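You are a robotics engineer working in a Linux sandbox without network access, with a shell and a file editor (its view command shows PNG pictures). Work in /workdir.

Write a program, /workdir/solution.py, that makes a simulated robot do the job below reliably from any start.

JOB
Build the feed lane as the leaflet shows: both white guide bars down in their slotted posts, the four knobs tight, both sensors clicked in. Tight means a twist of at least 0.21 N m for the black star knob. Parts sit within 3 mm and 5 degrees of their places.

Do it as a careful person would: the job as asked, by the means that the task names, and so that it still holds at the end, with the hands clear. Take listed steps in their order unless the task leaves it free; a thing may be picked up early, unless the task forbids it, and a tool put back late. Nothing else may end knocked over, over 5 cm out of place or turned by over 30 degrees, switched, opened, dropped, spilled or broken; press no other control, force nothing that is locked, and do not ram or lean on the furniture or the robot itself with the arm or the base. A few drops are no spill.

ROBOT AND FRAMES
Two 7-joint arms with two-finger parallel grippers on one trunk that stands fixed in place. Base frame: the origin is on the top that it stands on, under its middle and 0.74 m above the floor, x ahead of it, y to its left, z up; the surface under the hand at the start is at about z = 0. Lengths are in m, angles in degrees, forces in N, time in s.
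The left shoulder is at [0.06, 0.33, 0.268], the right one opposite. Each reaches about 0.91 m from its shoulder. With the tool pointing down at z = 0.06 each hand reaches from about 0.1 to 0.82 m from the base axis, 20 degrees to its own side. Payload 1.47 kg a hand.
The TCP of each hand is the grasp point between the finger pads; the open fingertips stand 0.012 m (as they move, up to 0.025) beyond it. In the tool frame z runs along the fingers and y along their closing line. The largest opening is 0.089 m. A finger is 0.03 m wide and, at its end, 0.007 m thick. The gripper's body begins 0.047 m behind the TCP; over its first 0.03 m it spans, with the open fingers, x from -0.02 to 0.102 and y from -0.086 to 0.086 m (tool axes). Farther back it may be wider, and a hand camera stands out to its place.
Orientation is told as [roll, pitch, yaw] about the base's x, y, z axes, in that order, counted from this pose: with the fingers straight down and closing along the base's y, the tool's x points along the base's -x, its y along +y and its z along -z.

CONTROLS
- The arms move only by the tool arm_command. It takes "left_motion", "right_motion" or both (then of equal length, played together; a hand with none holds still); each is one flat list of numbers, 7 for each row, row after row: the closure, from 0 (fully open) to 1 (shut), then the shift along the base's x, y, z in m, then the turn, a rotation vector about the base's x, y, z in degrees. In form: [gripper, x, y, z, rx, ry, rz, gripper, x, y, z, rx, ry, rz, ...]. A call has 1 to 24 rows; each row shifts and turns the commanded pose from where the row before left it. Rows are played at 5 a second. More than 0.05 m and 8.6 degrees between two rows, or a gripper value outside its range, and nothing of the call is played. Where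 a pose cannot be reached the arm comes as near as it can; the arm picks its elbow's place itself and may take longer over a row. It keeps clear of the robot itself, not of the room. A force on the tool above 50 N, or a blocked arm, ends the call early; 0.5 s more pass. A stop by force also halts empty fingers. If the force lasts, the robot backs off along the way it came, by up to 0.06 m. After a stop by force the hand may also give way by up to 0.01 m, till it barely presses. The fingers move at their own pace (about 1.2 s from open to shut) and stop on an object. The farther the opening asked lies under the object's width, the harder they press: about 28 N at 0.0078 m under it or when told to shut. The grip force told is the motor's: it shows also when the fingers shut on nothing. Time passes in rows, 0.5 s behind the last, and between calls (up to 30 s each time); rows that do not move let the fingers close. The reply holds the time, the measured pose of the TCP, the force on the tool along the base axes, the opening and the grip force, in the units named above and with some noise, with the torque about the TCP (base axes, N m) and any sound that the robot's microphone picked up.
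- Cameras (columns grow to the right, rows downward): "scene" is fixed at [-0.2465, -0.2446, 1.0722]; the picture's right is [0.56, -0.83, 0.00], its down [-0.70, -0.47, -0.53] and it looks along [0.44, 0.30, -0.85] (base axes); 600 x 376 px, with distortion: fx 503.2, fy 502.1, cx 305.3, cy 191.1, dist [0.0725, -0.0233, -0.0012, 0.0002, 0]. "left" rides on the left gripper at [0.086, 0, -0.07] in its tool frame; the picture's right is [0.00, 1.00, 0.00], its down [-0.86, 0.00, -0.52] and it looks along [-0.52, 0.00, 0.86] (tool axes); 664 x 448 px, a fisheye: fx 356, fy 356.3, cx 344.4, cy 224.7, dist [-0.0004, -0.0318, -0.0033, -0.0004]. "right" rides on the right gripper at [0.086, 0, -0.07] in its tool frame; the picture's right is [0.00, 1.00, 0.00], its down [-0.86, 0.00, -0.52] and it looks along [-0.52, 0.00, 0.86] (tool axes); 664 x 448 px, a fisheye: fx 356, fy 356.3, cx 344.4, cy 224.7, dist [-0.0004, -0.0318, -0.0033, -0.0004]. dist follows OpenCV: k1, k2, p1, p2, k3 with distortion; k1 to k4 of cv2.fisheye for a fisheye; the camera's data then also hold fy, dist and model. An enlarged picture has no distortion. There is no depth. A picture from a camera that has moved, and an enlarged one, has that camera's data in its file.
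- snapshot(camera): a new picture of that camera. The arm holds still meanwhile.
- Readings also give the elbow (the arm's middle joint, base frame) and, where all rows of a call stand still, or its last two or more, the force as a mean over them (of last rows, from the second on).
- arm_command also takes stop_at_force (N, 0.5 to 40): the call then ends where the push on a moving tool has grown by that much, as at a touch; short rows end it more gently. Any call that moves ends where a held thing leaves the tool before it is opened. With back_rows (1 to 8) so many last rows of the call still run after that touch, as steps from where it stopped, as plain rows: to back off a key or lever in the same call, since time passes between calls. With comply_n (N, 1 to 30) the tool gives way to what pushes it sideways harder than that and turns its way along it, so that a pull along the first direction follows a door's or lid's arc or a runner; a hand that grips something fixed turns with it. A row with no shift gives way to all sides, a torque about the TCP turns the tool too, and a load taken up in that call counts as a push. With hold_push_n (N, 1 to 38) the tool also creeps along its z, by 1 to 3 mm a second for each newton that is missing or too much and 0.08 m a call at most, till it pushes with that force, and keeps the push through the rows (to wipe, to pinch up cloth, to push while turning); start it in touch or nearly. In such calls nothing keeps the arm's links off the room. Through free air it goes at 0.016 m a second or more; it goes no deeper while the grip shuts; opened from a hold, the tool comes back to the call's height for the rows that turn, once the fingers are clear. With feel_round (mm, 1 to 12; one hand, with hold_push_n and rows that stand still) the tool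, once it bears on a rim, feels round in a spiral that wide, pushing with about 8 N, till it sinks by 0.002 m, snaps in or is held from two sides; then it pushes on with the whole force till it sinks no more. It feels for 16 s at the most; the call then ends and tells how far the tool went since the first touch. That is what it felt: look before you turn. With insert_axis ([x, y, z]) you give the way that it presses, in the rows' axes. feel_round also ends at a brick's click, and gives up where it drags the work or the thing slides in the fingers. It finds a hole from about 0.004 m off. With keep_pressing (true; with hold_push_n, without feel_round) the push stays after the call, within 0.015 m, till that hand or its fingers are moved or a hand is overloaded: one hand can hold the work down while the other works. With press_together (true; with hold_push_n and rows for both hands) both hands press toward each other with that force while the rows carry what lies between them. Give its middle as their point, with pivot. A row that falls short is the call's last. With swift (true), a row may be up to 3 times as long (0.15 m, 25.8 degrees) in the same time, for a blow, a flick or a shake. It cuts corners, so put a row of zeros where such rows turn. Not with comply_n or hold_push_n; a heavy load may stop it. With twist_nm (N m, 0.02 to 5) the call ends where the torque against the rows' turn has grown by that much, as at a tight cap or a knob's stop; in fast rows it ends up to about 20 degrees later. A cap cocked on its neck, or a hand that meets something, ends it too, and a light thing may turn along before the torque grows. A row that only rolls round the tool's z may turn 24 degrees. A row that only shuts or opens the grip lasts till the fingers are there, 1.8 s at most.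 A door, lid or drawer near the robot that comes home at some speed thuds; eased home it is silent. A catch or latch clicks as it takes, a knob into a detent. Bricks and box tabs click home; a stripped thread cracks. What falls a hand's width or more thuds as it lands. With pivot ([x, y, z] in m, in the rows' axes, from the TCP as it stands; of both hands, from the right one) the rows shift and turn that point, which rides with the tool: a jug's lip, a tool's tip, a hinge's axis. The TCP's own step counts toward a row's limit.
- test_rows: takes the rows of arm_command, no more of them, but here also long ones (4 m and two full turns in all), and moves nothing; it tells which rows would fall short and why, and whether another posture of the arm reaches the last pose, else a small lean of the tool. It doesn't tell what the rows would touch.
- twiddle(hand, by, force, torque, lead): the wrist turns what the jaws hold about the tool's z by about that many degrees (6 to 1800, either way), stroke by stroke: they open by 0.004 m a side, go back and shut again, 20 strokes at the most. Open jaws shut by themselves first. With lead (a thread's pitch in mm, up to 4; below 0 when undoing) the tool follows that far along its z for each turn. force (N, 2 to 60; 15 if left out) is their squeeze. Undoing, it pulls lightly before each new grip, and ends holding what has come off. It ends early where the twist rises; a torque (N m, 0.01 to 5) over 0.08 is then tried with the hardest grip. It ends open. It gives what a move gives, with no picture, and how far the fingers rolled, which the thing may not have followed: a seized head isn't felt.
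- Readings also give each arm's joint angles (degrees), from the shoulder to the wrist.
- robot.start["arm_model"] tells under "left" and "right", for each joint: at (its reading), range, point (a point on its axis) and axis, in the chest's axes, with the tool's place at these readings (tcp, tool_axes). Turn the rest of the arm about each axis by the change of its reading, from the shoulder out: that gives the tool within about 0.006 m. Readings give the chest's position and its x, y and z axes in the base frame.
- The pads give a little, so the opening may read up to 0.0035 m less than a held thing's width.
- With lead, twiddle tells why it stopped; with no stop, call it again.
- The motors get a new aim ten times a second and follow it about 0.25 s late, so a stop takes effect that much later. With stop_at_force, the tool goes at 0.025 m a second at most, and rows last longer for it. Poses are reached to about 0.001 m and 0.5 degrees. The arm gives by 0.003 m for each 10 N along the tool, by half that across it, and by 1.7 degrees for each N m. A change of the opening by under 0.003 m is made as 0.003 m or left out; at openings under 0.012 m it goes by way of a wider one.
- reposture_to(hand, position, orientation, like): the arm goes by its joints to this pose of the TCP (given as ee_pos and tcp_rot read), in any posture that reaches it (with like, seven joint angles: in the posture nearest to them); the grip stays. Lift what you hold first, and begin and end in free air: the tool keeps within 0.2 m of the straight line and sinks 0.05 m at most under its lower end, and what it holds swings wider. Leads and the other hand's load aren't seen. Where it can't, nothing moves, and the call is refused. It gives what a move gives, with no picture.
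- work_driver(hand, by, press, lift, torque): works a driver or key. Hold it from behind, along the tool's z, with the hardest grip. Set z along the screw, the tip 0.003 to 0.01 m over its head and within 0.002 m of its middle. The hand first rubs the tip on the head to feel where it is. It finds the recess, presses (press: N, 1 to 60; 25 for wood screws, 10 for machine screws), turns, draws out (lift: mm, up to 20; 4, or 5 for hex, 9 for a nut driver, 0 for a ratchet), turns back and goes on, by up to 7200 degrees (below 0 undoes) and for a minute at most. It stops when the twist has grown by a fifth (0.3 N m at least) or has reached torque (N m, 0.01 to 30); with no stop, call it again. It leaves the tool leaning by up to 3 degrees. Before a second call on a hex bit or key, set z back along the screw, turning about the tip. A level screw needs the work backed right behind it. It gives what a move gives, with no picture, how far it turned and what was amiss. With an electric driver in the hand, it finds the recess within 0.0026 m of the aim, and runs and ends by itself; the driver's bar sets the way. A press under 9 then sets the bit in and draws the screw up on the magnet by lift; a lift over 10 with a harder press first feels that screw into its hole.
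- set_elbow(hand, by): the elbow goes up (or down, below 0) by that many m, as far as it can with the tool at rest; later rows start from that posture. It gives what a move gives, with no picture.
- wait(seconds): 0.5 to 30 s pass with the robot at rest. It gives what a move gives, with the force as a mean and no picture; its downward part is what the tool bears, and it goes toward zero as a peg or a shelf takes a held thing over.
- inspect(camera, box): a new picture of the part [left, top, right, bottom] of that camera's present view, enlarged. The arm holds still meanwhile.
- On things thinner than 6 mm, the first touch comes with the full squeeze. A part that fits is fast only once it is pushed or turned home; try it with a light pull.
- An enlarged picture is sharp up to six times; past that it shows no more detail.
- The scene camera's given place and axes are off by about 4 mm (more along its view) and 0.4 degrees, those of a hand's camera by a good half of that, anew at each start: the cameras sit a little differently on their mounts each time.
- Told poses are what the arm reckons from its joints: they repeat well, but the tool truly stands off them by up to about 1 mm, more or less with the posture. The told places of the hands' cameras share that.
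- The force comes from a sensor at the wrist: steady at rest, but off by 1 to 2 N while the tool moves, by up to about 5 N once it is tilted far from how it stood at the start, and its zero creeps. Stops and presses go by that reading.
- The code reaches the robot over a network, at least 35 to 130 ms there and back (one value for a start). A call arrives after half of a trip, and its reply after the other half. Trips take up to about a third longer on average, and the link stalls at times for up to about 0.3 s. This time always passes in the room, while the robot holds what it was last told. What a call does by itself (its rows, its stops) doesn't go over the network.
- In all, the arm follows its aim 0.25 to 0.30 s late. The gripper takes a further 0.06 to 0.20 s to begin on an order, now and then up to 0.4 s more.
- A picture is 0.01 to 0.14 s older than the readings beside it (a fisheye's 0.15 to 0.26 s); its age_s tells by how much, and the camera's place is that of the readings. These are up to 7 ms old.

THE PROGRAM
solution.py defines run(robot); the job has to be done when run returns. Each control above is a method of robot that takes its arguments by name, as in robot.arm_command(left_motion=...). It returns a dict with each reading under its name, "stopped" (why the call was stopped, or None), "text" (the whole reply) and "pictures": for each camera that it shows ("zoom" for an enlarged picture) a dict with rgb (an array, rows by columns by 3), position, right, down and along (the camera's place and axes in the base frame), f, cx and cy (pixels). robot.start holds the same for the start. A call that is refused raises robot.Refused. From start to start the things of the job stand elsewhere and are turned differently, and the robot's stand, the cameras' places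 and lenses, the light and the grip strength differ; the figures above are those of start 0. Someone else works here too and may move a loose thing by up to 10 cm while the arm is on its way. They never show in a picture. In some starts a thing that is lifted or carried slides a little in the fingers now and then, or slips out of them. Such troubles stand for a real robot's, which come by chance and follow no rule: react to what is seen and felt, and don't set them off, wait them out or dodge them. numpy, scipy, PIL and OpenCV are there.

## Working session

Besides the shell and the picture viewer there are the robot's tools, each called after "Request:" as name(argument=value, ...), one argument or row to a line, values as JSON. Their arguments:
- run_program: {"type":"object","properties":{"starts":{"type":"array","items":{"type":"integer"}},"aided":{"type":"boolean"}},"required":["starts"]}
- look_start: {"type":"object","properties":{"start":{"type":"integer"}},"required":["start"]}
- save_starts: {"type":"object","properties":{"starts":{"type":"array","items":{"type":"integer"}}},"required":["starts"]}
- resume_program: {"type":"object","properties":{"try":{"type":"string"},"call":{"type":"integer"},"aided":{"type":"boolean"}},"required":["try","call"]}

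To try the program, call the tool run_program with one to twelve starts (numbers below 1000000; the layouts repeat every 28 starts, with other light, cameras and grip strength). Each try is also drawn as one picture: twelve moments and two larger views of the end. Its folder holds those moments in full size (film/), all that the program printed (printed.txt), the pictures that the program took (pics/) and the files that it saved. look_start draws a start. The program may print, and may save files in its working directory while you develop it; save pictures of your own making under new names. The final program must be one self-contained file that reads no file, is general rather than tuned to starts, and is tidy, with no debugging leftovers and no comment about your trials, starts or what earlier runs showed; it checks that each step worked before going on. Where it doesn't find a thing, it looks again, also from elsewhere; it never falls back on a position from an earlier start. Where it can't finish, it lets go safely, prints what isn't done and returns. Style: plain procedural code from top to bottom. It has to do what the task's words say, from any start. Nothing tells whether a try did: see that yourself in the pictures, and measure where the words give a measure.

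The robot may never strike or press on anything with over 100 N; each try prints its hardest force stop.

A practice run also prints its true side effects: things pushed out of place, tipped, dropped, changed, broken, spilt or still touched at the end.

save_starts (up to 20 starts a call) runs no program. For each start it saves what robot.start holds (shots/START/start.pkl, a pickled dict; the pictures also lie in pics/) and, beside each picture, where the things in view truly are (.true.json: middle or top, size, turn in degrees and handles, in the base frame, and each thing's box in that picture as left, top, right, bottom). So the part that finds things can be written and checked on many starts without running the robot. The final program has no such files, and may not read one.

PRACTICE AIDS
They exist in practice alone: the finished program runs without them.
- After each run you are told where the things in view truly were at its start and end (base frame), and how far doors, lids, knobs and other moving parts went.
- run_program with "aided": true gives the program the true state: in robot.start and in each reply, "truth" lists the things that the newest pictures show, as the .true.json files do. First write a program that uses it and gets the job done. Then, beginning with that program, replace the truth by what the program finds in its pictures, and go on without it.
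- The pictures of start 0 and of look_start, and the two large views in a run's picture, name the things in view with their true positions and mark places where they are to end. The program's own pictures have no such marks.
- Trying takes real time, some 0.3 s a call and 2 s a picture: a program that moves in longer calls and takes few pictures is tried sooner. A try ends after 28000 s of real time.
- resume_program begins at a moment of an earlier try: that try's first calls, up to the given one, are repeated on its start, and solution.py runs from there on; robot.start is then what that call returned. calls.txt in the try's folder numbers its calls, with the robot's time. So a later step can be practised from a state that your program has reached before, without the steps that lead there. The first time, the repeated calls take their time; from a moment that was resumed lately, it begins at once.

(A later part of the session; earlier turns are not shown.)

Request:
run_program(
  starts=[100,101,102,103,104,105,112,114,116,118,120,122],
)

```text
start 100: the program ran to its end; ended at 2462 s after 1825 calls; force stops 0; side effects: none; picture: runs/032_start100/film.png
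truly, at the start (base frame, m): green slide strip middle [0.383, 0.146, 0.008], turned -87.0 degrees; white guide bar middle [0.316, 0.426, 0.05], turned 7.0 degrees; blue bridge middle [0.574, 0.472, 0.006], turned 147.0 degrees; green slide strip middle [0.45, 0.226, 0.008], turned -91.0 degrees; white guide bar middle [0.35, -0.105, 0.05], turned 0.0 degrees; blue bridge middle [0.309, -0.219, 0.006], turned -143.0 degrees; slotted post middle [0.152, 0.577, 0.052], turned -23.0 degrees; slotted post middle [0.171, 0.255, 0.052], turned -130.0 degrees; slotted post middle [0.132, 0.11, 0.052], turned 74.0 degrees; slotted post middle [0.113, 0.021, 0.052], turned 139.0 degrees; red stop block middle [0.267, 0.54, 0.028], turned 148.0 degrees; orange sensor middle [0.163, -0.043, 0.013], turned 17.0 degrees; orange sensor middle [0.556, -0.161, 0.013], turned 159.0 degrees; black star knob middle [0.046, 0.422, 0.012], turned 155.0 degrees; black star knob middle [0.262, 0.605, 0.012], turned -137.0 degrees; black star knob middle [0.507, -0.246, 0.012], turned -53.0 degrees
truly, at the end (base frame, m): green slide strip middle [0.306, 0.15, 0.019], turned -90.0 degrees; white guide bar middle [0.234, 0.151, 0.066], turned 90.0 degrees; blue bridge middle [0.286, 0.316, 0.122], turned 90.0 degrees; green slide strip middle [0.265, 0.15, 0.019], turned -90.0 degrees; white guide bar middle [0.337, 0.148, 0.066], turned 90.0 degrees; blue bridge middle [0.286, -0.016, 0.122], turned -90.0 degrees; slotted post middle [0.233, 0.309, 0.063], turned 91.0 degrees; slotted post middle [0.336, 0.309, 0.063], turned 90.0 degrees; slotted post middle [0.233, -0.009, 0.063], turned -91.0 degrees; slotted post middle [0.337, -0.009, 0.063], turned -90.0 degrees; red stop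 block middle [0.285, -0.015, 0.039], turned 90.0 degrees; orange sensor middle [0.205, -0.136, 0.027], turned -31.0 degrees; orange sensor middle [0.272, 0.106, 0.039], turned -91.0 degrees; black star knob middle [0.233, -0.016, 0.147], turned -30.0 degrees; black star knob middle [0.337, 0.316, 0.147], turned -137.0 degrees; black star knob middle [0.337, -0.016, 0.147], turned -73.0 degrees
22 said; 1825 calls; 320:Trouble: injected drop. | 420:Trouble: there is no room round the post. | 756:Trouble: injected drop. | 789:Trouble: injected drop. | 1192:GIVEN UP knob: no further knob is to be seen | 1213:Trouble: the arm fell short of its aim. | 1263:Trouble: the arm fell short of its aim. | 1303:Trouble: in ['1825:Not fitted: 2 of 2 sensors.']

start 101: the program ran to its end; ended at 2155 s after 1458 calls; force stops 0; side effects: none; picture: runs/032_start101/film.png
truly, at the start (base frame, m): green slide strip middle [0.4, 0.055, 0.008], turned -89.0 degrees; white guide bar middle [0.349, 0.312, 0.05], turned 3.0 degrees; blue bridge middle [0.504, 0.483, 0.006], turned 163.0 degrees; green slide strip middle [0.47, 0.091, 0.008], turned -84.0 degrees; white guide bar middle [0.351, -0.211, 0.05], turned -1.0 degrees; blue bridge middle [0.588, -0.26, 0.006], turned -87.0 degrees; slotted post middle [0.23, 0.376, 0.052], turned 163.0 degrees; slotted post middle [0.3, 0.445, 0.052], turned 110.0 degrees; slotted post middle [0.336, -0.498, 0.052], turned -56.0 degrees; slotted post middle [0.05, -0.185, 0.052], turned 45.0 degrees; red stop block middle [0.396, 0.242, 0.028], turned 120.0 degrees; orange sensor middle [0.388, -0.099, 0.013], turned -100.0 degrees; orange sensor middle [0.398, -0.166, 0.013], turned 14.0 degrees; black star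 knob middle [0.156, 0.179, 0.012], turned 77.0 degrees; black star knob middle [0.358, 0.418, 0.012], turned -118.0 degrees; black star knob middle [0.271, -0.276, 0.012], turned 80.0 degrees
truly, at the end (base frame, m): green slide strip middle [0.305, 0.051, 0.019], turned -90.0 degrees; white guide bar middle [0.426, 0.063, 0.011], turned 88.0 degrees; blue bridge middle [0.504, 0.483, 0.006], turned 163.0 degrees; green slide strip middle [0.283, 0.075, 0.024], turned -90.0 degrees; white guide bar middle [0.337, 0.048, 0.066], turned -90.0 degrees; blue bridge middle [0.4, -0.386, 0.006], turned 180.0 degrees; slotted post middle [0.233, -0.109, 0.063], turned -90.0 degrees; slotted post middle [0.337, 0.209, 0.063], turned 91.0 degrees; slotted post middle [0.233, 0.209, 0.063], turned 89.0 degrees; slotted post middle [0.337, -0.109, 0.063], turned -90.0 degrees; red stop block middle [0.284, -0.141, 0.027], turned 89.0 degrees; orange sensor middle [0.381, -0.115, 0.013], turned -157.0 degrees; orange sensor middle [0.398, -0.166, 0.013], turned 14.0 degrees; black star knob middle [0.295, -0.385, 0.012], turned 77.0 degrees; black star knob middle [0.358, 0.418, 0.012], turned -118.0 degrees; black star knob middle [0.129, 0.154, 0.012], turned -101.0 degrees
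11 said; 1458 calls; 129:Trouble: stopped (left hand): the held thing left the tool; the co | 176:Trouble: injected drop. | 282:Trouble: something lies where the bar was to be put. | 286:Trouble: stopped in row 7 (left hand): the held thing left the too | 338:Trouble: no strip can be reached. | 578:GIVEN UP strip: no fu ['1458:Not fitted: 1 of 2 bars, 2 of 2 bridges, 4 of 4 knobs, 2 of 2 sensors.']

start 102: the program ran to its end; ended at 1252 s after 871 calls; force stops 0; side effects: none; picture: runs/032_start102/film.png
truly, at the start (base frame, m): green slide strip middle [0.126, -0.146, 0.008], turned 114.0 degrees; white guide bar middle [0.355, -0.004, 0.05], turned 3.0 degrees; blue bridge middle [0.451, 0.067, 0.006], turned -95.0 degrees; green slide strip middle [0.418, -0.258, 0.008], turned -96.0 degrees; white guide bar middle [0.35, -0.505, 0.05], turned 0.0 degrees; blue bridge middle [0.634, -0.579, 0.006], turned 135.0 degrees; slotted post middle [0.419, 0.142, 0.052], turned 3.0 degrees; slotted post middle [0.214, 0.106, 0.052], turned -24.0 degrees; slotted post middle [0.251, -0.565, 0.052], turned 161.0 degrees; slotted post middle [0.068, -0.523, 0.052], turned -53.0 degrees; red stop block middle [0.414, -0.092, 0.028], turned 14.0 degrees; orange sensor middle [0.201, -0.635, 0.013], turned -105.0 degrees; orange sensor middle [0.401, -0.559, 0.013], turned 35.0 degrees; black star knob middle [0.034, -0.089, 0.012], turned 7.0 degrees; black star knob middle [0.34, 0.095, 0.012], turned -153.0 degrees; black star knob middle [0.434, -0.691, 0.012], turned 36.0 degrees
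truly, at the end (base frame, m): green slide strip middle [0.476, 0.23, 0.008], turned 90.0 degrees; white guide bar middle [0.355, -0.004, 0.05], turned 3.0 degrees; blue bridge middle [0.451, 0.067, 0.006], turned -95.0 degrees; green slide strip middle [0.303, -0.238, 0.024], turned -84.0 degrees; white guide bar middle [0.35, -0.505, 0.05], turned 0.0 degrees; blue bridge middle [0.634, -0.579, 0.006], turned 135.0 degrees; slotted post middle [0.419, 0.142, 0.052], turned 3.0 degrees; slotted post middle [0.214, 0.106, 0.052], turned -24.0 degrees; slotted post middle [0.251, -0.565, 0.052], turned 161.0 degrees; slotted post middle [0.068, -0.523, 0.052], turned -53.0 degrees; red stop block middle [0.414, -0.092, 0.028], turned 14.0 degrees; orange sensor middle [0.201, -0.635, 0.013], turned -105.0 degrees; orange sensor middle [0.401, -0.559, 0.013], turned 35.0 degrees; black star knob middle [0.034, -0.089, 0.012], turned 7.0 degrees; black star knob middle [0.34, 0.095, 0.012], turned -153.0 degrees; black star knob middle [0.434, -0.691, 0.012], turned 36.0 degrees
18 said; 871 calls; 102:Trouble: injected drop. | 169:Trouble: the arm fell short of its aim. | 216:Trouble: the arm fell short of its aim. | 277:Trouble: the arm fell short of its aim. | 334:Trouble: the arm fell short of its aim. | 396:Trouble: the arm fell short of its aim. | 437:Trouble: the arm fell short of its a ['871:Not fitted: 2 of 2 strips, 1 of 1 blocks, 4 of 4 posts, 2 of 2 bars, 2 of 2 bridges, 4 of 4 knobs, 2 of 2 sensors.']

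start 103: the program ran to its end; ended at 2497 s after 1718 calls; force stops 0; side effects: none; picture: runs/032_start103/film.png
truly, at the start (base frame, m): green slide strip middle [0.384, 0.177, 0.008], turned -88.0 degrees; white guide bar middle [0.298, 0.389, 0.05], turned 4.0 degrees; blue bridge middle [0.486, 0.454, 0.006], turned -88.0 degrees; green slide strip middle [0.44, 0.223, 0.008], turned -83.0 degrees; white guide bar middle [0.321, -0.104, 0.05], turned 4.0 degrees; blue bridge middle [0.418, -0.175, 0.006], turned -95.0 degrees; slotted post middle [0.374, 0.582, 0.052], turned 10.0 degrees; slotted post middle [0.247, 0.453, 0.052], turned -149.0 degrees; slotted post middle [0.352, -0.257, 0.052], turned 166.0 degrees; slotted post middle [0.578, -0.13, 0.052], turned 63.0 degrees; red stop block middle [0.499, 0.541, 0.028], turned 105.0 degrees; orange sensor middle [0.445, 0.065, 0.013], turned 11.0 degrees; orange sensor middle [0.406, -0.335, 0.013], turned 165.0 degrees; black star knob middle [0.277, 0.636, 0.012], turned -133.0 degrees; black star knob middle [0.157, 0.612, 0.012], turned -146.0 degrees; black star knob middle [0.2, -0.321, 0.012], turned 0.0 degrees
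truly, at the end (base frame, m): green slide strip middle [0.305, 0.15, 0.019], turned -90.0 degrees; white guide bar middle [0.58, -0.24, 0.05], turned 90.0 degrees; blue bridge middle [0.486, 0.454, 0.006], turned -88.0 degrees; green slide strip middle [0.265, 0.15, 0.019], turned -90.0 degrees; white guide bar middle [0.326, -0.163, 0.022], turned 4.0 degrees; blue bridge middle [0.418, -0.175, 0.006], turned -95.0 degrees; slotted post middle [0.233, 0.309, 0.063], turned 89.0 degrees; slotted post middle [0.337, 0.309, 0.063], turned 90.0 degrees; slotted post middle [0.291, -0.075, 0.024], turned -84.0 degrees; slotted post middle [0.337, -0.009, 0.063], turned -89.0 degrees; red stop block middle [0.285, -0.015, 0.039], turned -90.0 degrees; orange sensor middle [0.447, 0.207, 0.013], turned -14.0 degrees; orange sensor middle [0.406, -0.335, 0.013], turned 165.0 degrees; black star knob middle [0.277, 0.636, 0.012], turned -133.0 degrees; black star knob middle [0.157, 0.612, 0.012], turned -146.0 degrees; black star knob middle [0.2, -0.321, 0.012], turned 0.0 degrees
22 said; 1718 calls; 239:Trouble: injected drop. | 317:Trouble: injected drop. | 483:Trouble: injected drop. | 658:Trouble: the bar is not where it was seen. | 679:Trouble: the bridge is not where it was seen. | 739:Trouble: the fingers did not close on the post as expected. | 821:Trouble: the fingers did not close on t ['1718:Not fitted: 1 of 4 posts, 2 of 2 bars, 2 of 2 bridges, 4 of 4 knobs, 2 of 2 sensors.']

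start 104: the program ran to its end; ended at 2404 s after 1628 calls; force stops 0; side effects: lane post0 was dropped, not set down; lane strip0 was dropped, not set down; lane stop was dropped, not set down; lane bridge1 was dropped, not set down; picture: runs/032_start104/film.png
truly, at the start (base frame, m): green slide strip middle [0.394, -0.022, 0.008], turned -88.0 degrees; white guide bar middle [0.394, 0.266, 0.05], turned 4.0 degrees; blue bridge middle [0.566, 0.391, 0.006], turned 100.0 degrees; green slide strip middle [0.462, 0.033, 0.008], turned -79.0 degrees; white guide bar middle [0.372, -0.243, 0.05], turned -1.0 degrees; blue bridge middle [0.44, -0.439, 0.006], turned -78.0 degrees; slotted post middle [0.439, 0.202, 0.052], turned -41.0 degrees; slotted post middle [0.331, 0.337, 0.052], turned -168.0 degrees; slotted post middle [0.417, -0.291, 0.052], turned 179.0 degrees; slotted post middle [0.176, -0.059, 0.052], turned -34.0 degrees; red stop block middle [0.177, 0.156, 0.028], turned -151.0 degrees; orange sensor middle [0.056, -0.121, 0.013], turned -83.0 degrees; orange sensor middle [0.146, -0.18, 0.013], turned -38.0 degrees; black star knob middle [0.288, 0.457, 0.012], turned 152.0 degrees; black star knob middle [0.2, 0.271, 0.012], turned 28.0 degrees; black star knob middle [0.295, -0.345, 0.012], turned -57.0 degrees
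truly, at the end (base frame, m): green slide strip middle [0.305, 0.001, 0.019], turned -90.0 degrees; white guide bar middle [0.337, -0.001, 0.066], turned 90.0 degrees; blue bridge middle [0.285, 0.166, 0.122], turned 90.0 degrees; green slide strip middle [0.265, 0.0, 0.019], turned -90.0 degrees; white guide bar middle [0.233, 0.0, 0.066], turned 90.0 degrees; blue bridge middle [0.285, -0.166, 0.122], turned -90.0 degrees; slotted post middle [0.337, 0.159, 0.063], turned 90.0 degrees; slotted post middle [0.233, 0.159, 0.063], turned 90.0 degrees; slotted post middle [0.337, -0.159, 0.063], turned -89.0 degrees; slotted post middle [0.233, -0.159, 0.063], turned -89.0 degrees; red stop block middle [0.285, -0.165, 0.038], turned -90.0 degrees; orange sensor middle [0.289, -0.081, 0.037], turned 132.0 degrees; orange sensor middle [0.285, 0.166, 0.131], turned -32.0 degrees; black star knob middle [0.233, 0.166, 0.147], turned 150.0 degrees; black star knob middle [0.337, 0.166, 0.147], turned 27.0 degrees; black star knob middle [0.337, -0.166, 0.147], turned 60.0 degrees
13 said; 1628 calls; 109:Trouble: injected drop. | 304:Trouble: injected drop. | 536:Trouble: injected drop. | 744:Trouble: injected drop. | 836:Trouble: injected drop. | 862:Trouble: injected drop. | 1023:Trouble: stopped (left hand): the held thing left the tool; the c | 1230:Trouble: stopped (right hand): the held th ['1628:The feed lane is built.']

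start 105: the program ran to its end; ended at 2442 s after 1696 calls; force stops 0; side effects: none; picture: runs/032_start105/film.png
truly, at the start (base frame, m): green slide strip middle [0.403, 0.223, 0.008], turned -89.0 degrees; white guide bar middle [0.321, 0.398, 0.05], turned 1.0 degrees; blue bridge middle [0.326, 0.593, 0.006], turned -120.0 degrees; green slide strip middle [0.471, 0.233, 0.008], turned -93.0 degrees; white guide bar middle [0.36, -0.096, 0.05], turned -2.0 degrees; blue bridge middle [0.473, -0.283, 0.006], turned -164.0 degrees; slotted post middle [0.074, 0.212, 0.052], turned 115.0 degrees; slotted post middle [0.374, 0.477, 0.052], turned -155.0 degrees; slotted post middle [0.051, -0.103, 0.052], turned 69.0 degrees; slotted post middle [0.241, -0.339, 0.052], turned -53.0 degrees; red stop block middle [0.535, 0.526, 0.028], turned -170.0 degrees; orange sensor middle [0.147, -0.157, 0.013], turned 165.0 degrees; orange sensor middle [0.323, -0.182, 0.013], turned 172.0 degrees; black star knob middle [0.535, 0.607, 0.012], turned 1.0 degrees; black star knob middle [0.497, 0.459, 0.012], turned -116.0 degrees; black star knob middle [0.145, 0.095, 0.012], turned 147.0 degrees
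truly, at the end (base frame, m): green slide strip middle [0.305, 0.15, 0.019], turned -90.0 degrees; white guide bar middle [0.338, 0.151, 0.066], turned 90.0 degrees; blue bridge middle [0.286, 0.316, 0.122], turned -90.0 degrees; green slide strip middle [0.265, 0.15, 0.019], turned -90.0 degrees; white guide bar middle [0.233, 0.15, 0.066], turned -90.0 degrees; blue bridge middle [0.286, -0.016, 0.122], turned -90.0 degrees; slotted post middle [0.233, 0.309, 0.063], turned 89.0 degrees; slotted post middle [0.337, 0.309, 0.063], turned 90.0 degrees; slotted post middle [0.337, -0.008, 0.063], turned -90.0 degrees; slotted post middle [0.234, -0.009, 0.063], turned -90.0 degrees; red stop block middle [0.285, -0.015, 0.039], turned 90.0 degrees; orange sensor middle [0.286, -0.016, 0.131], turned -82.0 degrees; orange sensor middle [0.286, 0.316, 0.131], turned 176.0 degrees; black star knob middle [0.337, -0.016, 0.147], turned -60.0 degrees; black star knob middle [0.233, 0.316, 0.147], turned 164.0 degrees; black star knob middle [0.304, 0.178, 0.041], turned 125.0 degrees
17 said; 1696 calls; 103:Trouble: injected drop. | 216:Trouble: stopped in row 5 (left hand): the held thing left the too | 286:Trouble: stopped (left hand): the held thing left the tool; the co | 355:Trouble: injected drop. | 510:Trouble: there is no room round the post. | 524:Trouble: stopped in row 6 (left hand): the ['1696:The feed lane is built.']

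start 112: the program ran to its end; ended at 876 s after 755 calls; force stops 0; side effects: none; picture: runs/032_start112/film.png
truly, at the start (base frame, m): green slide strip middle [0.367, 0.18, 0.008], turned -90.0 degrees; white guide bar middle [0.233, 0.433, 0.05], turned 2.0 degrees; blue bridge middle [0.428, 0.612, 0.006], turned 104.0 degrees; green slide strip middle [0.417, 0.207, 0.008], turned -85.0 degrees; white guide bar middle [0.269, -0.054, 0.05], turned -8.0 degrees; blue bridge middle [0.494, -0.204, 0.006], turned 174.0 degrees; slotted post middle [0.112, 0.492, 0.052], turned -124.0 degrees; slotted post middle [0.395, 0.532, 0.052], turned -27.0 degrees; slotted post middle [0.264, -0.287, 0.052], turned -108.0 degrees; slotted post middle [0.123, 0.104, 0.052], turned -118.0 degrees; red stop block middle [0.293, 0.515, 0.028], turned 156.0 degrees; orange sensor middle [0.098, -0.124, 0.013], turned -19.0 degrees; orange sensor middle [0.37, -0.177, 0.013], turned -68.0 degrees; black star knob middle [0.015, 0.475, 0.012], turned 2.0 degrees; black star knob middle [0.216, 0.593, 0.012], turned -120.0 degrees; black star knob middle [0.093, 0.027, 0.012], turned 155.0 degrees
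truly, at the end (base frame, m): green slide strip middle [0.215, 0.2, 0.019], turned -90.0 degrees; white guide bar middle [0.233, 0.433, 0.05], turned 2.0 degrees; blue bridge middle [0.428, 0.612, 0.006], turned 104.0 degrees; green slide strip middle [0.255, 0.2, 0.019], turned -90.0 degrees; white guide bar middle [0.269, -0.054, 0.05], turned -8.0 degrees; blue bridge middle [0.494, -0.204, 0.006], turned 174.0 degrees; slotted post middle [0.112, 0.492, 0.052], turned -124.0 degrees; slotted post middle [0.395, 0.532, 0.052], turned -27.0 degrees; slotted post middle [0.264, -0.287, 0.052], turned -108.0 degrees; slotted post middle [0.123, 0.104, 0.052], turned -118.0 degrees; red stop block middle [0.236, 0.035, 0.039], turned 90.0 degrees; orange sensor middle [0.098, -0.124, 0.013], turned -19.0 degrees; orange sensor middle [0.37, -0.177, 0.013], turned -68.0 degrees; black star knob middle [0.216, 0.593, 0.012], turned -120.0 degrees; black star knob middle [0.093, 0.027, 0.012], turned 155.0 degrees; black star knob middle [0.264, -0.121, 0.012], turned -178.0 degrees
13 said; 755 calls; 109:Trouble: injected drop. | 220:Trouble: injected drop. | 364:Trouble: the block is not on its seat. | 412:Trouble: the block is not on its seat. | 460:Trouble: the block is not on its seat. | 508:Trouble: the block is not on its seat. | 556:Trouble: the block is not on its seat. | 604:Trouble: th ['755:Not fitted: 1 of 1 blocks, 4 of 4 posts, 2 of 2 bars, 2 of 2 bridges, 4 of 4 knobs, 2 of 2 sensors.']

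start 114: the program ran to its end; ended at 974 s after 669 calls; force stops 0; side effects: none; picture: runs/032_start114/film.png
truly, at the start (base frame, m): green slide strip middle [0.35, -0.145, 0.008], turned -87.0 degrees; white guide bar middle [0.26, 0.027, 0.05], turned -6.0 degrees; blue bridge middle [0.422, 0.233, 0.006], turned 102.0 degrees; green slide strip middle [0.402, -0.138, 0.008], turned -92.0 degrees; white guide bar middle [0.313, -0.456, 0.05], turned 0.0 degrees; blue bridge middle [0.373, -0.551, 0.006], turned 87.0 degrees; slotted post middle [0.28, 0.141, 0.052], turned 166.0 degrees; slotted post middle [0.513, 0.091, 0.052], turned -76.0 degrees; slotted post middle [0.132, -0.527, 0.052], turned 18.0 degrees; slotted post middle [0.496, -0.543, 0.052], turned 41.0 degrees; red stop block middle [0.148, 0.118, 0.028], turned -128.0 degrees; orange sensor middle [0.276, -0.415, 0.013], turned 174.0 degrees; orange sensor middle [0.358, -0.634, 0.013], turned 95.0 degrees; black star knob middle [0.343, 0.317, 0.012], turned -142.0 degrees; black star knob middle [0.44, 0.109, 0.012], turned 149.0 degrees; black star knob middle [0.216, -0.571, 0.012], turned 23.0 degrees
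truly, at the end (base frame, m): green slide strip middle [0.215, -0.201, 0.019], turned -90.0 degrees; white guide bar middle [0.26, 0.027, 0.05], turned -6.0 degrees; blue bridge middle [0.422, 0.233, 0.006], turned 102.0 degrees; green slide strip middle [0.255, -0.2, 0.019], turned 90.0 degrees; white guide bar middle [0.263, 0.25, 0.05], turned 135.0 degrees; blue bridge middle [0.385, -0.125, 0.006], turned -180.0 degrees; slotted post middle [0.28, 0.141, 0.052], turned 166.0 degrees; slotted post middle [0.513, 0.091, 0.052], turned -76.0 degrees; slotted post middle [0.159, 0.147, 0.052], turned 0.0 degrees; slotted post middle [0.496, -0.543, 0.052], turned 41.0 degrees; red stop block middle [0.27, -0.403, 0.032], turned 86.0 degrees; orange sensor middle [0.275, -0.432, 0.013], turned -94.0 degrees; orange sensor middle [0.536, 0.177, 0.013], turned 95.0 degrees; black star knob middle [0.343, 0.317, 0.012], turned -142.0 degrees; black star knob middle [0.44, 0.109, 0.012], turned 149.0 degrees; black star knob middle [0.234, 0.086, 0.012], turned 24.0 degrees
10 said; 669 calls; 119:Trouble: injected drop. | 312:Trouble: the block is not on its seat. | 347:Trouble: injected drop. | 409:Trouble: the fingers did not close on the block as expected. | 443:Trouble: the fingers did not close on the block as expected. | 479:Trouble: the fingers did not close on the block as expect ['669:Not fitted: 1 of 1 blocks, 4 of 4 posts, 2 of 2 bars, 2 of 2 bridges, 4 of 4 knobs, 2 of 2 sensors.']

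start 116: the program ran to its end; ended at 4697 s after 2200 calls; force stops 0; side effects: lane post1 is still touched; picture: runs/032_start116/film.png
truly, at the start (base frame, m): green slide strip middle [0.41, -0.189, 0.008], turned -90.0 degrees; white guide bar middle [0.438, 0.009, 0.05], turned -2.0 degrees; blue bridge middle [0.141, -0.014, 0.006], turned -25.0 degrees; green slide strip middle [0.452, -0.18, 0.008], turned -89.0 degrees; white guide bar middle [0.252, -0.48, 0.05], turned 2.0 degrees; blue bridge middle [0.373, -0.614, 0.006], turned -43.0 degrees; slotted post middle [0.137, 0.217, 0.052], turned -90.0 degrees; slotted post middle [0.511, 0.215, 0.052], turned -36.0 degrees; slotted post middle [0.082, -0.559, 0.052], turned -174.0 degrees; slotted post middle [0.245, -0.624, 0.052], turned -140.0 degrees; red stop block middle [0.537, 0.151, 0.028], turned 111.0 degrees; orange sensor middle [0.564, -0.687, 0.013], turned -27.0 degrees; orange sensor middle [0.56, -0.544, 0.013], turned -47.0 degrees; black star knob middle [0.376, 0.071, 0.012], turned 115.0 degrees; black star knob middle [0.379, 0.202, 0.012], turned -121.0 degrees; black star knob middle [0.223, -0.706, 0.012], turned 2.0 degrees
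truly, at the end (base frame, m): green slide strip middle [0.306, -0.249, 0.019], turned 90.0 degrees; white guide bar middle [0.438, 0.009, 0.05], turned -2.0 degrees; blue bridge middle [0.141, -0.014, 0.006], turned -25.0 degrees; green slide strip middle [0.265, -0.249, 0.019], turned 90.0 degrees; white guide bar middle [0.22, 0.123, 0.05], turned 0.0 degrees; blue bridge middle [0.445, -0.146, 0.006], turned 180.0 degrees; slotted post middle [0.137, 0.217, 0.052], turned -90.0 degrees; slotted post middle [0.338, -0.408, 0.195], turned -90.0 degrees; slotted post middle [0.233, -0.409, 0.063], turned -90.0 degrees; slotted post middle [0.263, -0.658, 0.017], turned 147.0 degrees; red stop block middle [0.294, -0.397, 0.027], turned 12.0 degrees; orange sensor middle [0.564, -0.687, 0.013], turned -27.0 degrees; orange sensor middle [0.56, -0.544, 0.013], turned -47.0 degrees; black star knob middle [0.376, 0.071, 0.012], turned 115.0 degrees; black star knob middle [0.379, 0.202, 0.012], turned -121.0 degrees; black star knob middle [0.208, -0.774, 0.014], turned 1.0 degrees
20 said; 2201 calls; 101:Trouble: injected drop. | 467:Trouble: injected drop. | 574:Trouble: no block can be reached. | 827:GIVEN UP block: no further block is to be seen | 844:Trouble: injected drop. | 1048:Trouble: the post does not go in. | 1121:Trouble: the post does not go in. | 1225:Trouble: the post does not go  ['Traceback (most recent call last):\n  File "solution.py", line 321, in call\n    cell.reply = getattr(cell.robot, control)(**arguments)\n                 ~~~~~~~~~~~~~~~~~~~~~~~~~~~~^^^^^^^^^^^^^\n  File "solution.py", line 2337, in g\n    if DEV.n > DEV.cap: raise SystemError(\'cap\')\n                        ^^^^^^^^^^^^^^^^^^^^^^^^\nSystemError: cap\n']

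start 118: the program ran to its end; ended at 1450 s after 983 calls; force stops 0; side effects: none; picture: runs/032_start118/film.png
truly, at the start (base frame, m): green slide strip middle [0.385, -0.24, 0.008], turned -91.0 degrees; white guide bar middle [0.372, 0.022, 0.05], turned 3.0 degrees; blue bridge middle [0.355, 0.106, 0.006], turned 103.0 degrees; green slide strip middle [0.458, -0.245, 0.008], turned -82.0 degrees; white guide bar middle [0.401, -0.521, 0.05], turned -2.0 degrees; blue bridge middle [0.137, -0.483, 0.006], turned -11.0 degrees; slotted post middle [0.53, 0.132, 0.052], turned -47.0 degrees; slotted post middle [0.38, 0.2, 0.052], turned 18.0 degrees; slotted post middle [0.422, -0.741, 0.052], turned -133.0 degrees; slotted post middle [0.503, -0.604, 0.052], turned 105.0 degrees; red stop block middle [0.461, -0.061, 0.028], turned 48.0 degrees; orange sensor middle [0.335, -0.589, 0.013], turned 133.0 degrees; orange sensor middle [0.295, -0.68, 0.013], turned -157.0 degrees; black star knob middle [0.083, 0.07, 0.012], turned 116.0 degrees; black star knob middle [0.422, 0.266, 0.012], turned 54.0 degrees; black star knob middle [0.09, -0.669, 0.012], turned 177.0 degrees
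truly, at the end (base frame, m): green slide strip middle [0.265, -0.25, 0.019], turned -90.0 degrees; white guide bar middle [0.372, 0.022, 0.05], turned 3.0 degrees; blue bridge middle [0.445, -0.294, 0.006], turned 0.0 degrees; green slide strip middle [0.305, -0.25, 0.019], turned -90.0 degrees; white guide bar middle [0.338, -0.249, 0.066], turned -90.0 degrees; blue bridge middle [0.295, 0.275, 0.006], turned -90.0 degrees; slotted post middle [0.337, -0.091, 0.063], turned 91.0 degrees; slotted post middle [0.233, -0.091, 0.063], turned 90.0 degrees; slotted post middle [0.337, -0.409, 0.063], turned -90.0 degrees; slotted post middle [0.233, -0.408, 0.063], turned -90.0 degrees; red stop block middle [0.285, -0.415, 0.039], turned 90.0 degrees; orange sensor middle [0.335, -0.589, 0.013], turned 133.0 degrees; orange sensor middle [0.295, -0.68, 0.013], turned -157.0 degrees; black star knob middle [0.415, -0.173, 0.012], turned 120.0 degrees; black star knob middle [0.422, 0.266, 0.012], turned 54.0 degrees; black star knob middle [0.09, -0.669, 0.012], turned 177.0 degrees
10 said; 983 calls; 105:Trouble: injected drop. | 266:Trouble: the fingers met something on the way to the strip. | 347:Trouble: injected drop. | 475:Trouble: injected drop. | 780:Trouble: the bar is not where it was seen. | 970:Trouble: no bar can be reached. | 977:Trouble: no bar can be reached. | x | 979:Stopped: un ['983:Not fitted: 1 of 2 bars, 2 of 2 bridges, 4 of 4 knobs, 2 of 2 sensors.']

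start 120: the program ran to its end; ended at 603 s after 420 calls; force stops 0; side effects: none; picture: runs/032_start120/film.png
truly, at the start (base frame, m): green slide strip middle [0.398, -0.175, 0.008], turned -94.0 degrees; white guide bar middle [0.367, 0.048, 0.05], turned -4.0 degrees; blue bridge middle [0.365, 0.333, 0.006], turned -74.0 degrees; green slide strip middle [0.459, -0.205, 0.008], turned -85.0 degrees; white guide bar middle [0.36, -0.45, 0.05], turned 3.0 degrees; blue bridge middle [0.519, -0.527, 0.006], turned -83.0 degrees; slotted post middle [0.371, 0.171, 0.052], turned 142.0 degrees; slotted post middle [0.227, 0.137, 0.052], turned 15.0 degrees; slotted post middle [0.312, -0.623, 0.052], turned 18.0 degrees; slotted post middle [0.644, -0.527, 0.052], turned -23.0 degrees; red stop block middle [0.535, 0.244, 0.028], turned 13.0 degrees; orange sensor middle [0.293, -0.519, 0.013], turned -15.0 degrees; orange sensor middle [0.416, -0.72, 0.013], turned -3.0 degrees; black star knob middle [0.532, 0.111, 0.012], turned -149.0 degrees; black star knob middle [0.144, -0.001, 0.012], turned 27.0 degrees; black star knob middle [0.192, -0.662, 0.012], turned -139.0 degrees
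truly, at the end (base frame, m): green slide strip middle [0.264, -0.2, 0.019], turned 90.0 degrees; white guide bar middle [0.367, 0.048, 0.05], turned -4.0 degrees; blue bridge middle [0.365, 0.333, 0.006], turned -74.0 degrees; green slide strip middle [0.305, -0.2, 0.019], turned -90.0 degrees; white guide bar middle [0.36, -0.45, 0.05], turned 3.0 degrees; blue bridge middle [0.519, -0.527, 0.006], turned -83.0 degrees; slotted post middle [0.371, 0.171, 0.052], turned 142.0 degrees; slotted post middle [0.227, 0.137, 0.052], turned 15.0 degrees; slotted post middle [0.312, -0.623, 0.052], turned 18.0 degrees; slotted post middle [0.644, -0.527, 0.052], turned -23.0 degrees; red stop block middle [0.164, -0.376, 0.019], turned -45.0 degrees; orange sensor middle [0.293, -0.519, 0.013], turned -15.0 degrees; orange sensor middle [0.416, -0.72, 0.013], turned -3.0 degrees; black star knob middle [0.532, 0.111, 0.012], turned -149.0 degrees; black star knob middle [0.144, -0.001, 0.012], turned 27.0 degrees; black star knob middle [0.192, -0.662, 0.012], turned -139.0 degrees
14 said; 420 calls; 150:Trouble: injected drop. | 201:Trouble: the strip does not sit right. | 207:Trouble: there is no room round the strip. | 215:Trouble: there is no room round the strip. | 260:Trouble: stopped in row 9 (right hand): the held thing left the to | 333:Trouble: stopped (left hand): the held thing left  ['420:Not fitted: 1 of 1 blocks, 4 of 4 posts, 2 of 2 bars, 2 of 2 bridges, 4 of 4 knobs, 2 of 2 sensors.']

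start 122: the program ran to its end; ended at 3047 s after 2200 calls; force stops 0; side effects: none; picture: runs/032_start122/film.png
truly, at the start (base frame, m): green slide strip middle [0.401, 0.119, 0.008], turned -94.0 degrees; white guide bar middle [0.342, 0.309, 0.05], turned 0.0 degrees; blue bridge middle [0.369, 0.409, 0.006], turned -67.0 degrees; green slide strip middle [0.481, 0.039, 0.008], turned -92.0 degrees; white guide bar middle [0.35, -0.226, 0.05], turned 3.0 degrees; blue bridge middle [0.512, -0.341, 0.006], turned 108.0 degrees; slotted post middle [0.379, 0.53, 0.052], turned -125.0 degrees; slotted post middle [0.234, 0.406, 0.052], turned 94.0 degrees; slotted post middle [0.162, -0.097, 0.052], turned -110.0 degrees; slotted post middle [0.324, -0.46, 0.052], turned 108.0 degrees; red stop block middle [0.608, 0.403, 0.028], turned 87.0 degrees; orange sensor middle [0.227, -0.376, 0.013], turned -128.0 degrees; orange sensor middle [0.077, -0.183, 0.013], turned 30.0 degrees; black star knob middle [0.221, 0.51, 0.012], turned 16.0 degrees; black star knob middle [0.093, 0.188, 0.012], turned 84.0 degrees; black star knob middle [0.306, -0.392, 0.012], turned -35.0 degrees
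truly, at the end (base frame, m): green slide strip middle [0.265, 0.05, 0.019], turned -90.0 degrees; white guide bar middle [0.342, 0.309, 0.05], turned 0.0 degrees; blue bridge middle [0.369, 0.409, 0.006], turned -67.0 degrees; green slide strip middle [0.305, 0.049, 0.019], turned 90.0 degrees; white guide bar middle [0.326, -0.281, 0.011], turned 2.0 degrees; blue bridge middle [0.512, -0.341, 0.006], turned 108.0 degrees; slotted post middle [0.233, 0.208, 0.063], turned 90.0 degrees; slotted post middle [0.337, 0.209, 0.063], turned 90.0 degrees; slotted post middle [0.233, -0.109, 0.063], turned -90.0 degrees; slotted post middle [0.516, -0.246, 0.017], turned 156.0 degrees; red stop block middle [0.285, -0.115, 0.038], turned -90.0 degrees; orange sensor middle [0.227, -0.376, 0.013], turned -128.0 degrees; orange sensor middle [0.077, -0.183, 0.013], turned 30.0 degrees; black star knob middle [0.221, 0.51, 0.012], turned 16.0 degrees; black star knob middle [0.093, 0.188, 0.012], turned 84.0 degrees; black star knob middle [0.306, -0.392, 0.012], turned -35.0 degrees
20 said; 2201 calls; 110:Trouble: injected drop. | 273:Trouble: injected drop. | 356:Trouble: the block is not on its seat. | 424:Trouble: injected drop. | 633:Trouble: the fingers met something on the way to the post. | 661:Trouble: the fingers met something on the way to the post. | 714:Trouble: the fingers met someth ['Traceback (most recent call last):\n  File "solution.py", line 321, in call\n    cell.reply = getattr(cell.robot, control)(**arguments)\n                 ~~~~~~~~~~~~~~~~~~~~~~~~~~~~^^^^^^^^^^^^^\n  File "solution.py", line 2337, in g\n    if DEV.n > DEV.cap: raise SystemError(\'cap\')\n                        ^^^^^^^^^^^^^^^^^^^^^^^^\nSystemError: cap\n']
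```

```bash
cd /workdir; ls; wc -l src/*; cat build.sh; cat pl.sh
```

```text
__pycache__
armfit.py
bak
build.sh
dbg.py
dev.py
devp.py
e1.py
e10.py
e11.py
e12.py
e13.py
e14.py
e15.py
e16.py
e17.py
e2.py
e3.py
e4.py
e5.py
e6.py
e7.py
e8.py
e9.py
ed.py
explib.py
guardB.pkl
iktest.py
inj.py
k_0000_plate.pkl
kin0.py
kv.py
layouts
lib.py
lib_old.py
log.txt
mastm.py
mklay.py
mont.py
mounts.pkl
o1.txt
o2.txt
offl.py
p1.py
p10.py
p11.py
p12.py
p13.py
p14.py
p15.py
p16.py
p17.py
p2.py
p3.py
p4.py
p5.py
p6.py
p7.py
p8.py
p9.py
pics
pl.sh
plate_fit.pkl
pv.py
ra.pkl
rb.pkl
rc.pkl
rd.pkl
rs.py
runs
self16.pkl
shots
slips.py
solution.py
src
start0
t1.py
t10.py
t11.py
t12.py
t13.py
t14.py
t15.py
t16.py
t17.py
t18.py
t19.py
t2.py
t20.py
t21.py
t22.py
t23.py
t24.py
t25.py
t26.py
t27.py
t28.py
t29.py
t3.py
t30.py
t31.py
t32.py
t33.py
t34.py
t35.py
t36.py
t37.py
t38.py
t39.py
t4.py
t40.py
t41.py
t42.py
t43.py
t44.py
t45.py
t46.py
t47.py
t48.py
t49.py
t5.py
t50.py
t51.py
t52.py
t53.py
t54.py
t55.py
t56.py
t57.py
t58.py
t59.py
t6.py
t60.py
t61.py
t62.py
t63.py
t64.py
t65.py
t66.py
t67.py
t7.py
t70.py
t71.py
t72.py
t73.py
t74.py
t8.py
t80.py
t81.py
t82.py
t83.py
t84.py
t85.py
t86.py
t87.py
t88.py
t89.py
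t9.py
t_col.py
t_self.py
tri.py
truths.py
    70 src/a_geom.py
   197 src/b_arm.py
   293 src/c_move.py
   120 src/d_models.py
   165 src/e_see.py
   245 src/f_find.py
   223 src/g_parts.py
   430 src/h_plan.py
   561 src/i_work.py
  2304 total
#!/bin/bash
# build.sh            dev build        build.sh RUN CALL [extra.py]   resume build       build.sh final
cd /workdir
cat src/[a-z]_*.py dbg.py > lib.py
if [ "$1" == final ]; then cat src/[a-z]_*.py | grep -v '  # dbg$' > solution.py
elif [ -n "$2" ]; then (cat lib.py; echo "CALL = $2"; echo "STATE = '$(cat runs/$1/state_$2.b64)'"; [ -n "$3" ] && cat $3) > solution.py
else (cat lib.py; [ -n "$1" ] && cat $1) > solution.py; fi
python3 -m py_compile solution.py
#!/bin/bash
f=runs/$1/log.txt; [ -f $f ] || f=runs/$1/printed.txt
grep -v -E '^(left|right)_|^le?$|^chest|checkpoint' $f | sed -E 's/np.float64//g; s/clock: [0-9.]*//; s/; the commanded pose is now the measured one//g; s/\(\{"(left|right) joints.*//; s/  */ /g; s/\[ /[/g; s/ \]/]/g; s/([0-9])\. /\1 /g; s/([ [-])0\./\1./g; s/it sank and bears again, or is held from two sides/held/' | cut -c1-${W:-170}
```

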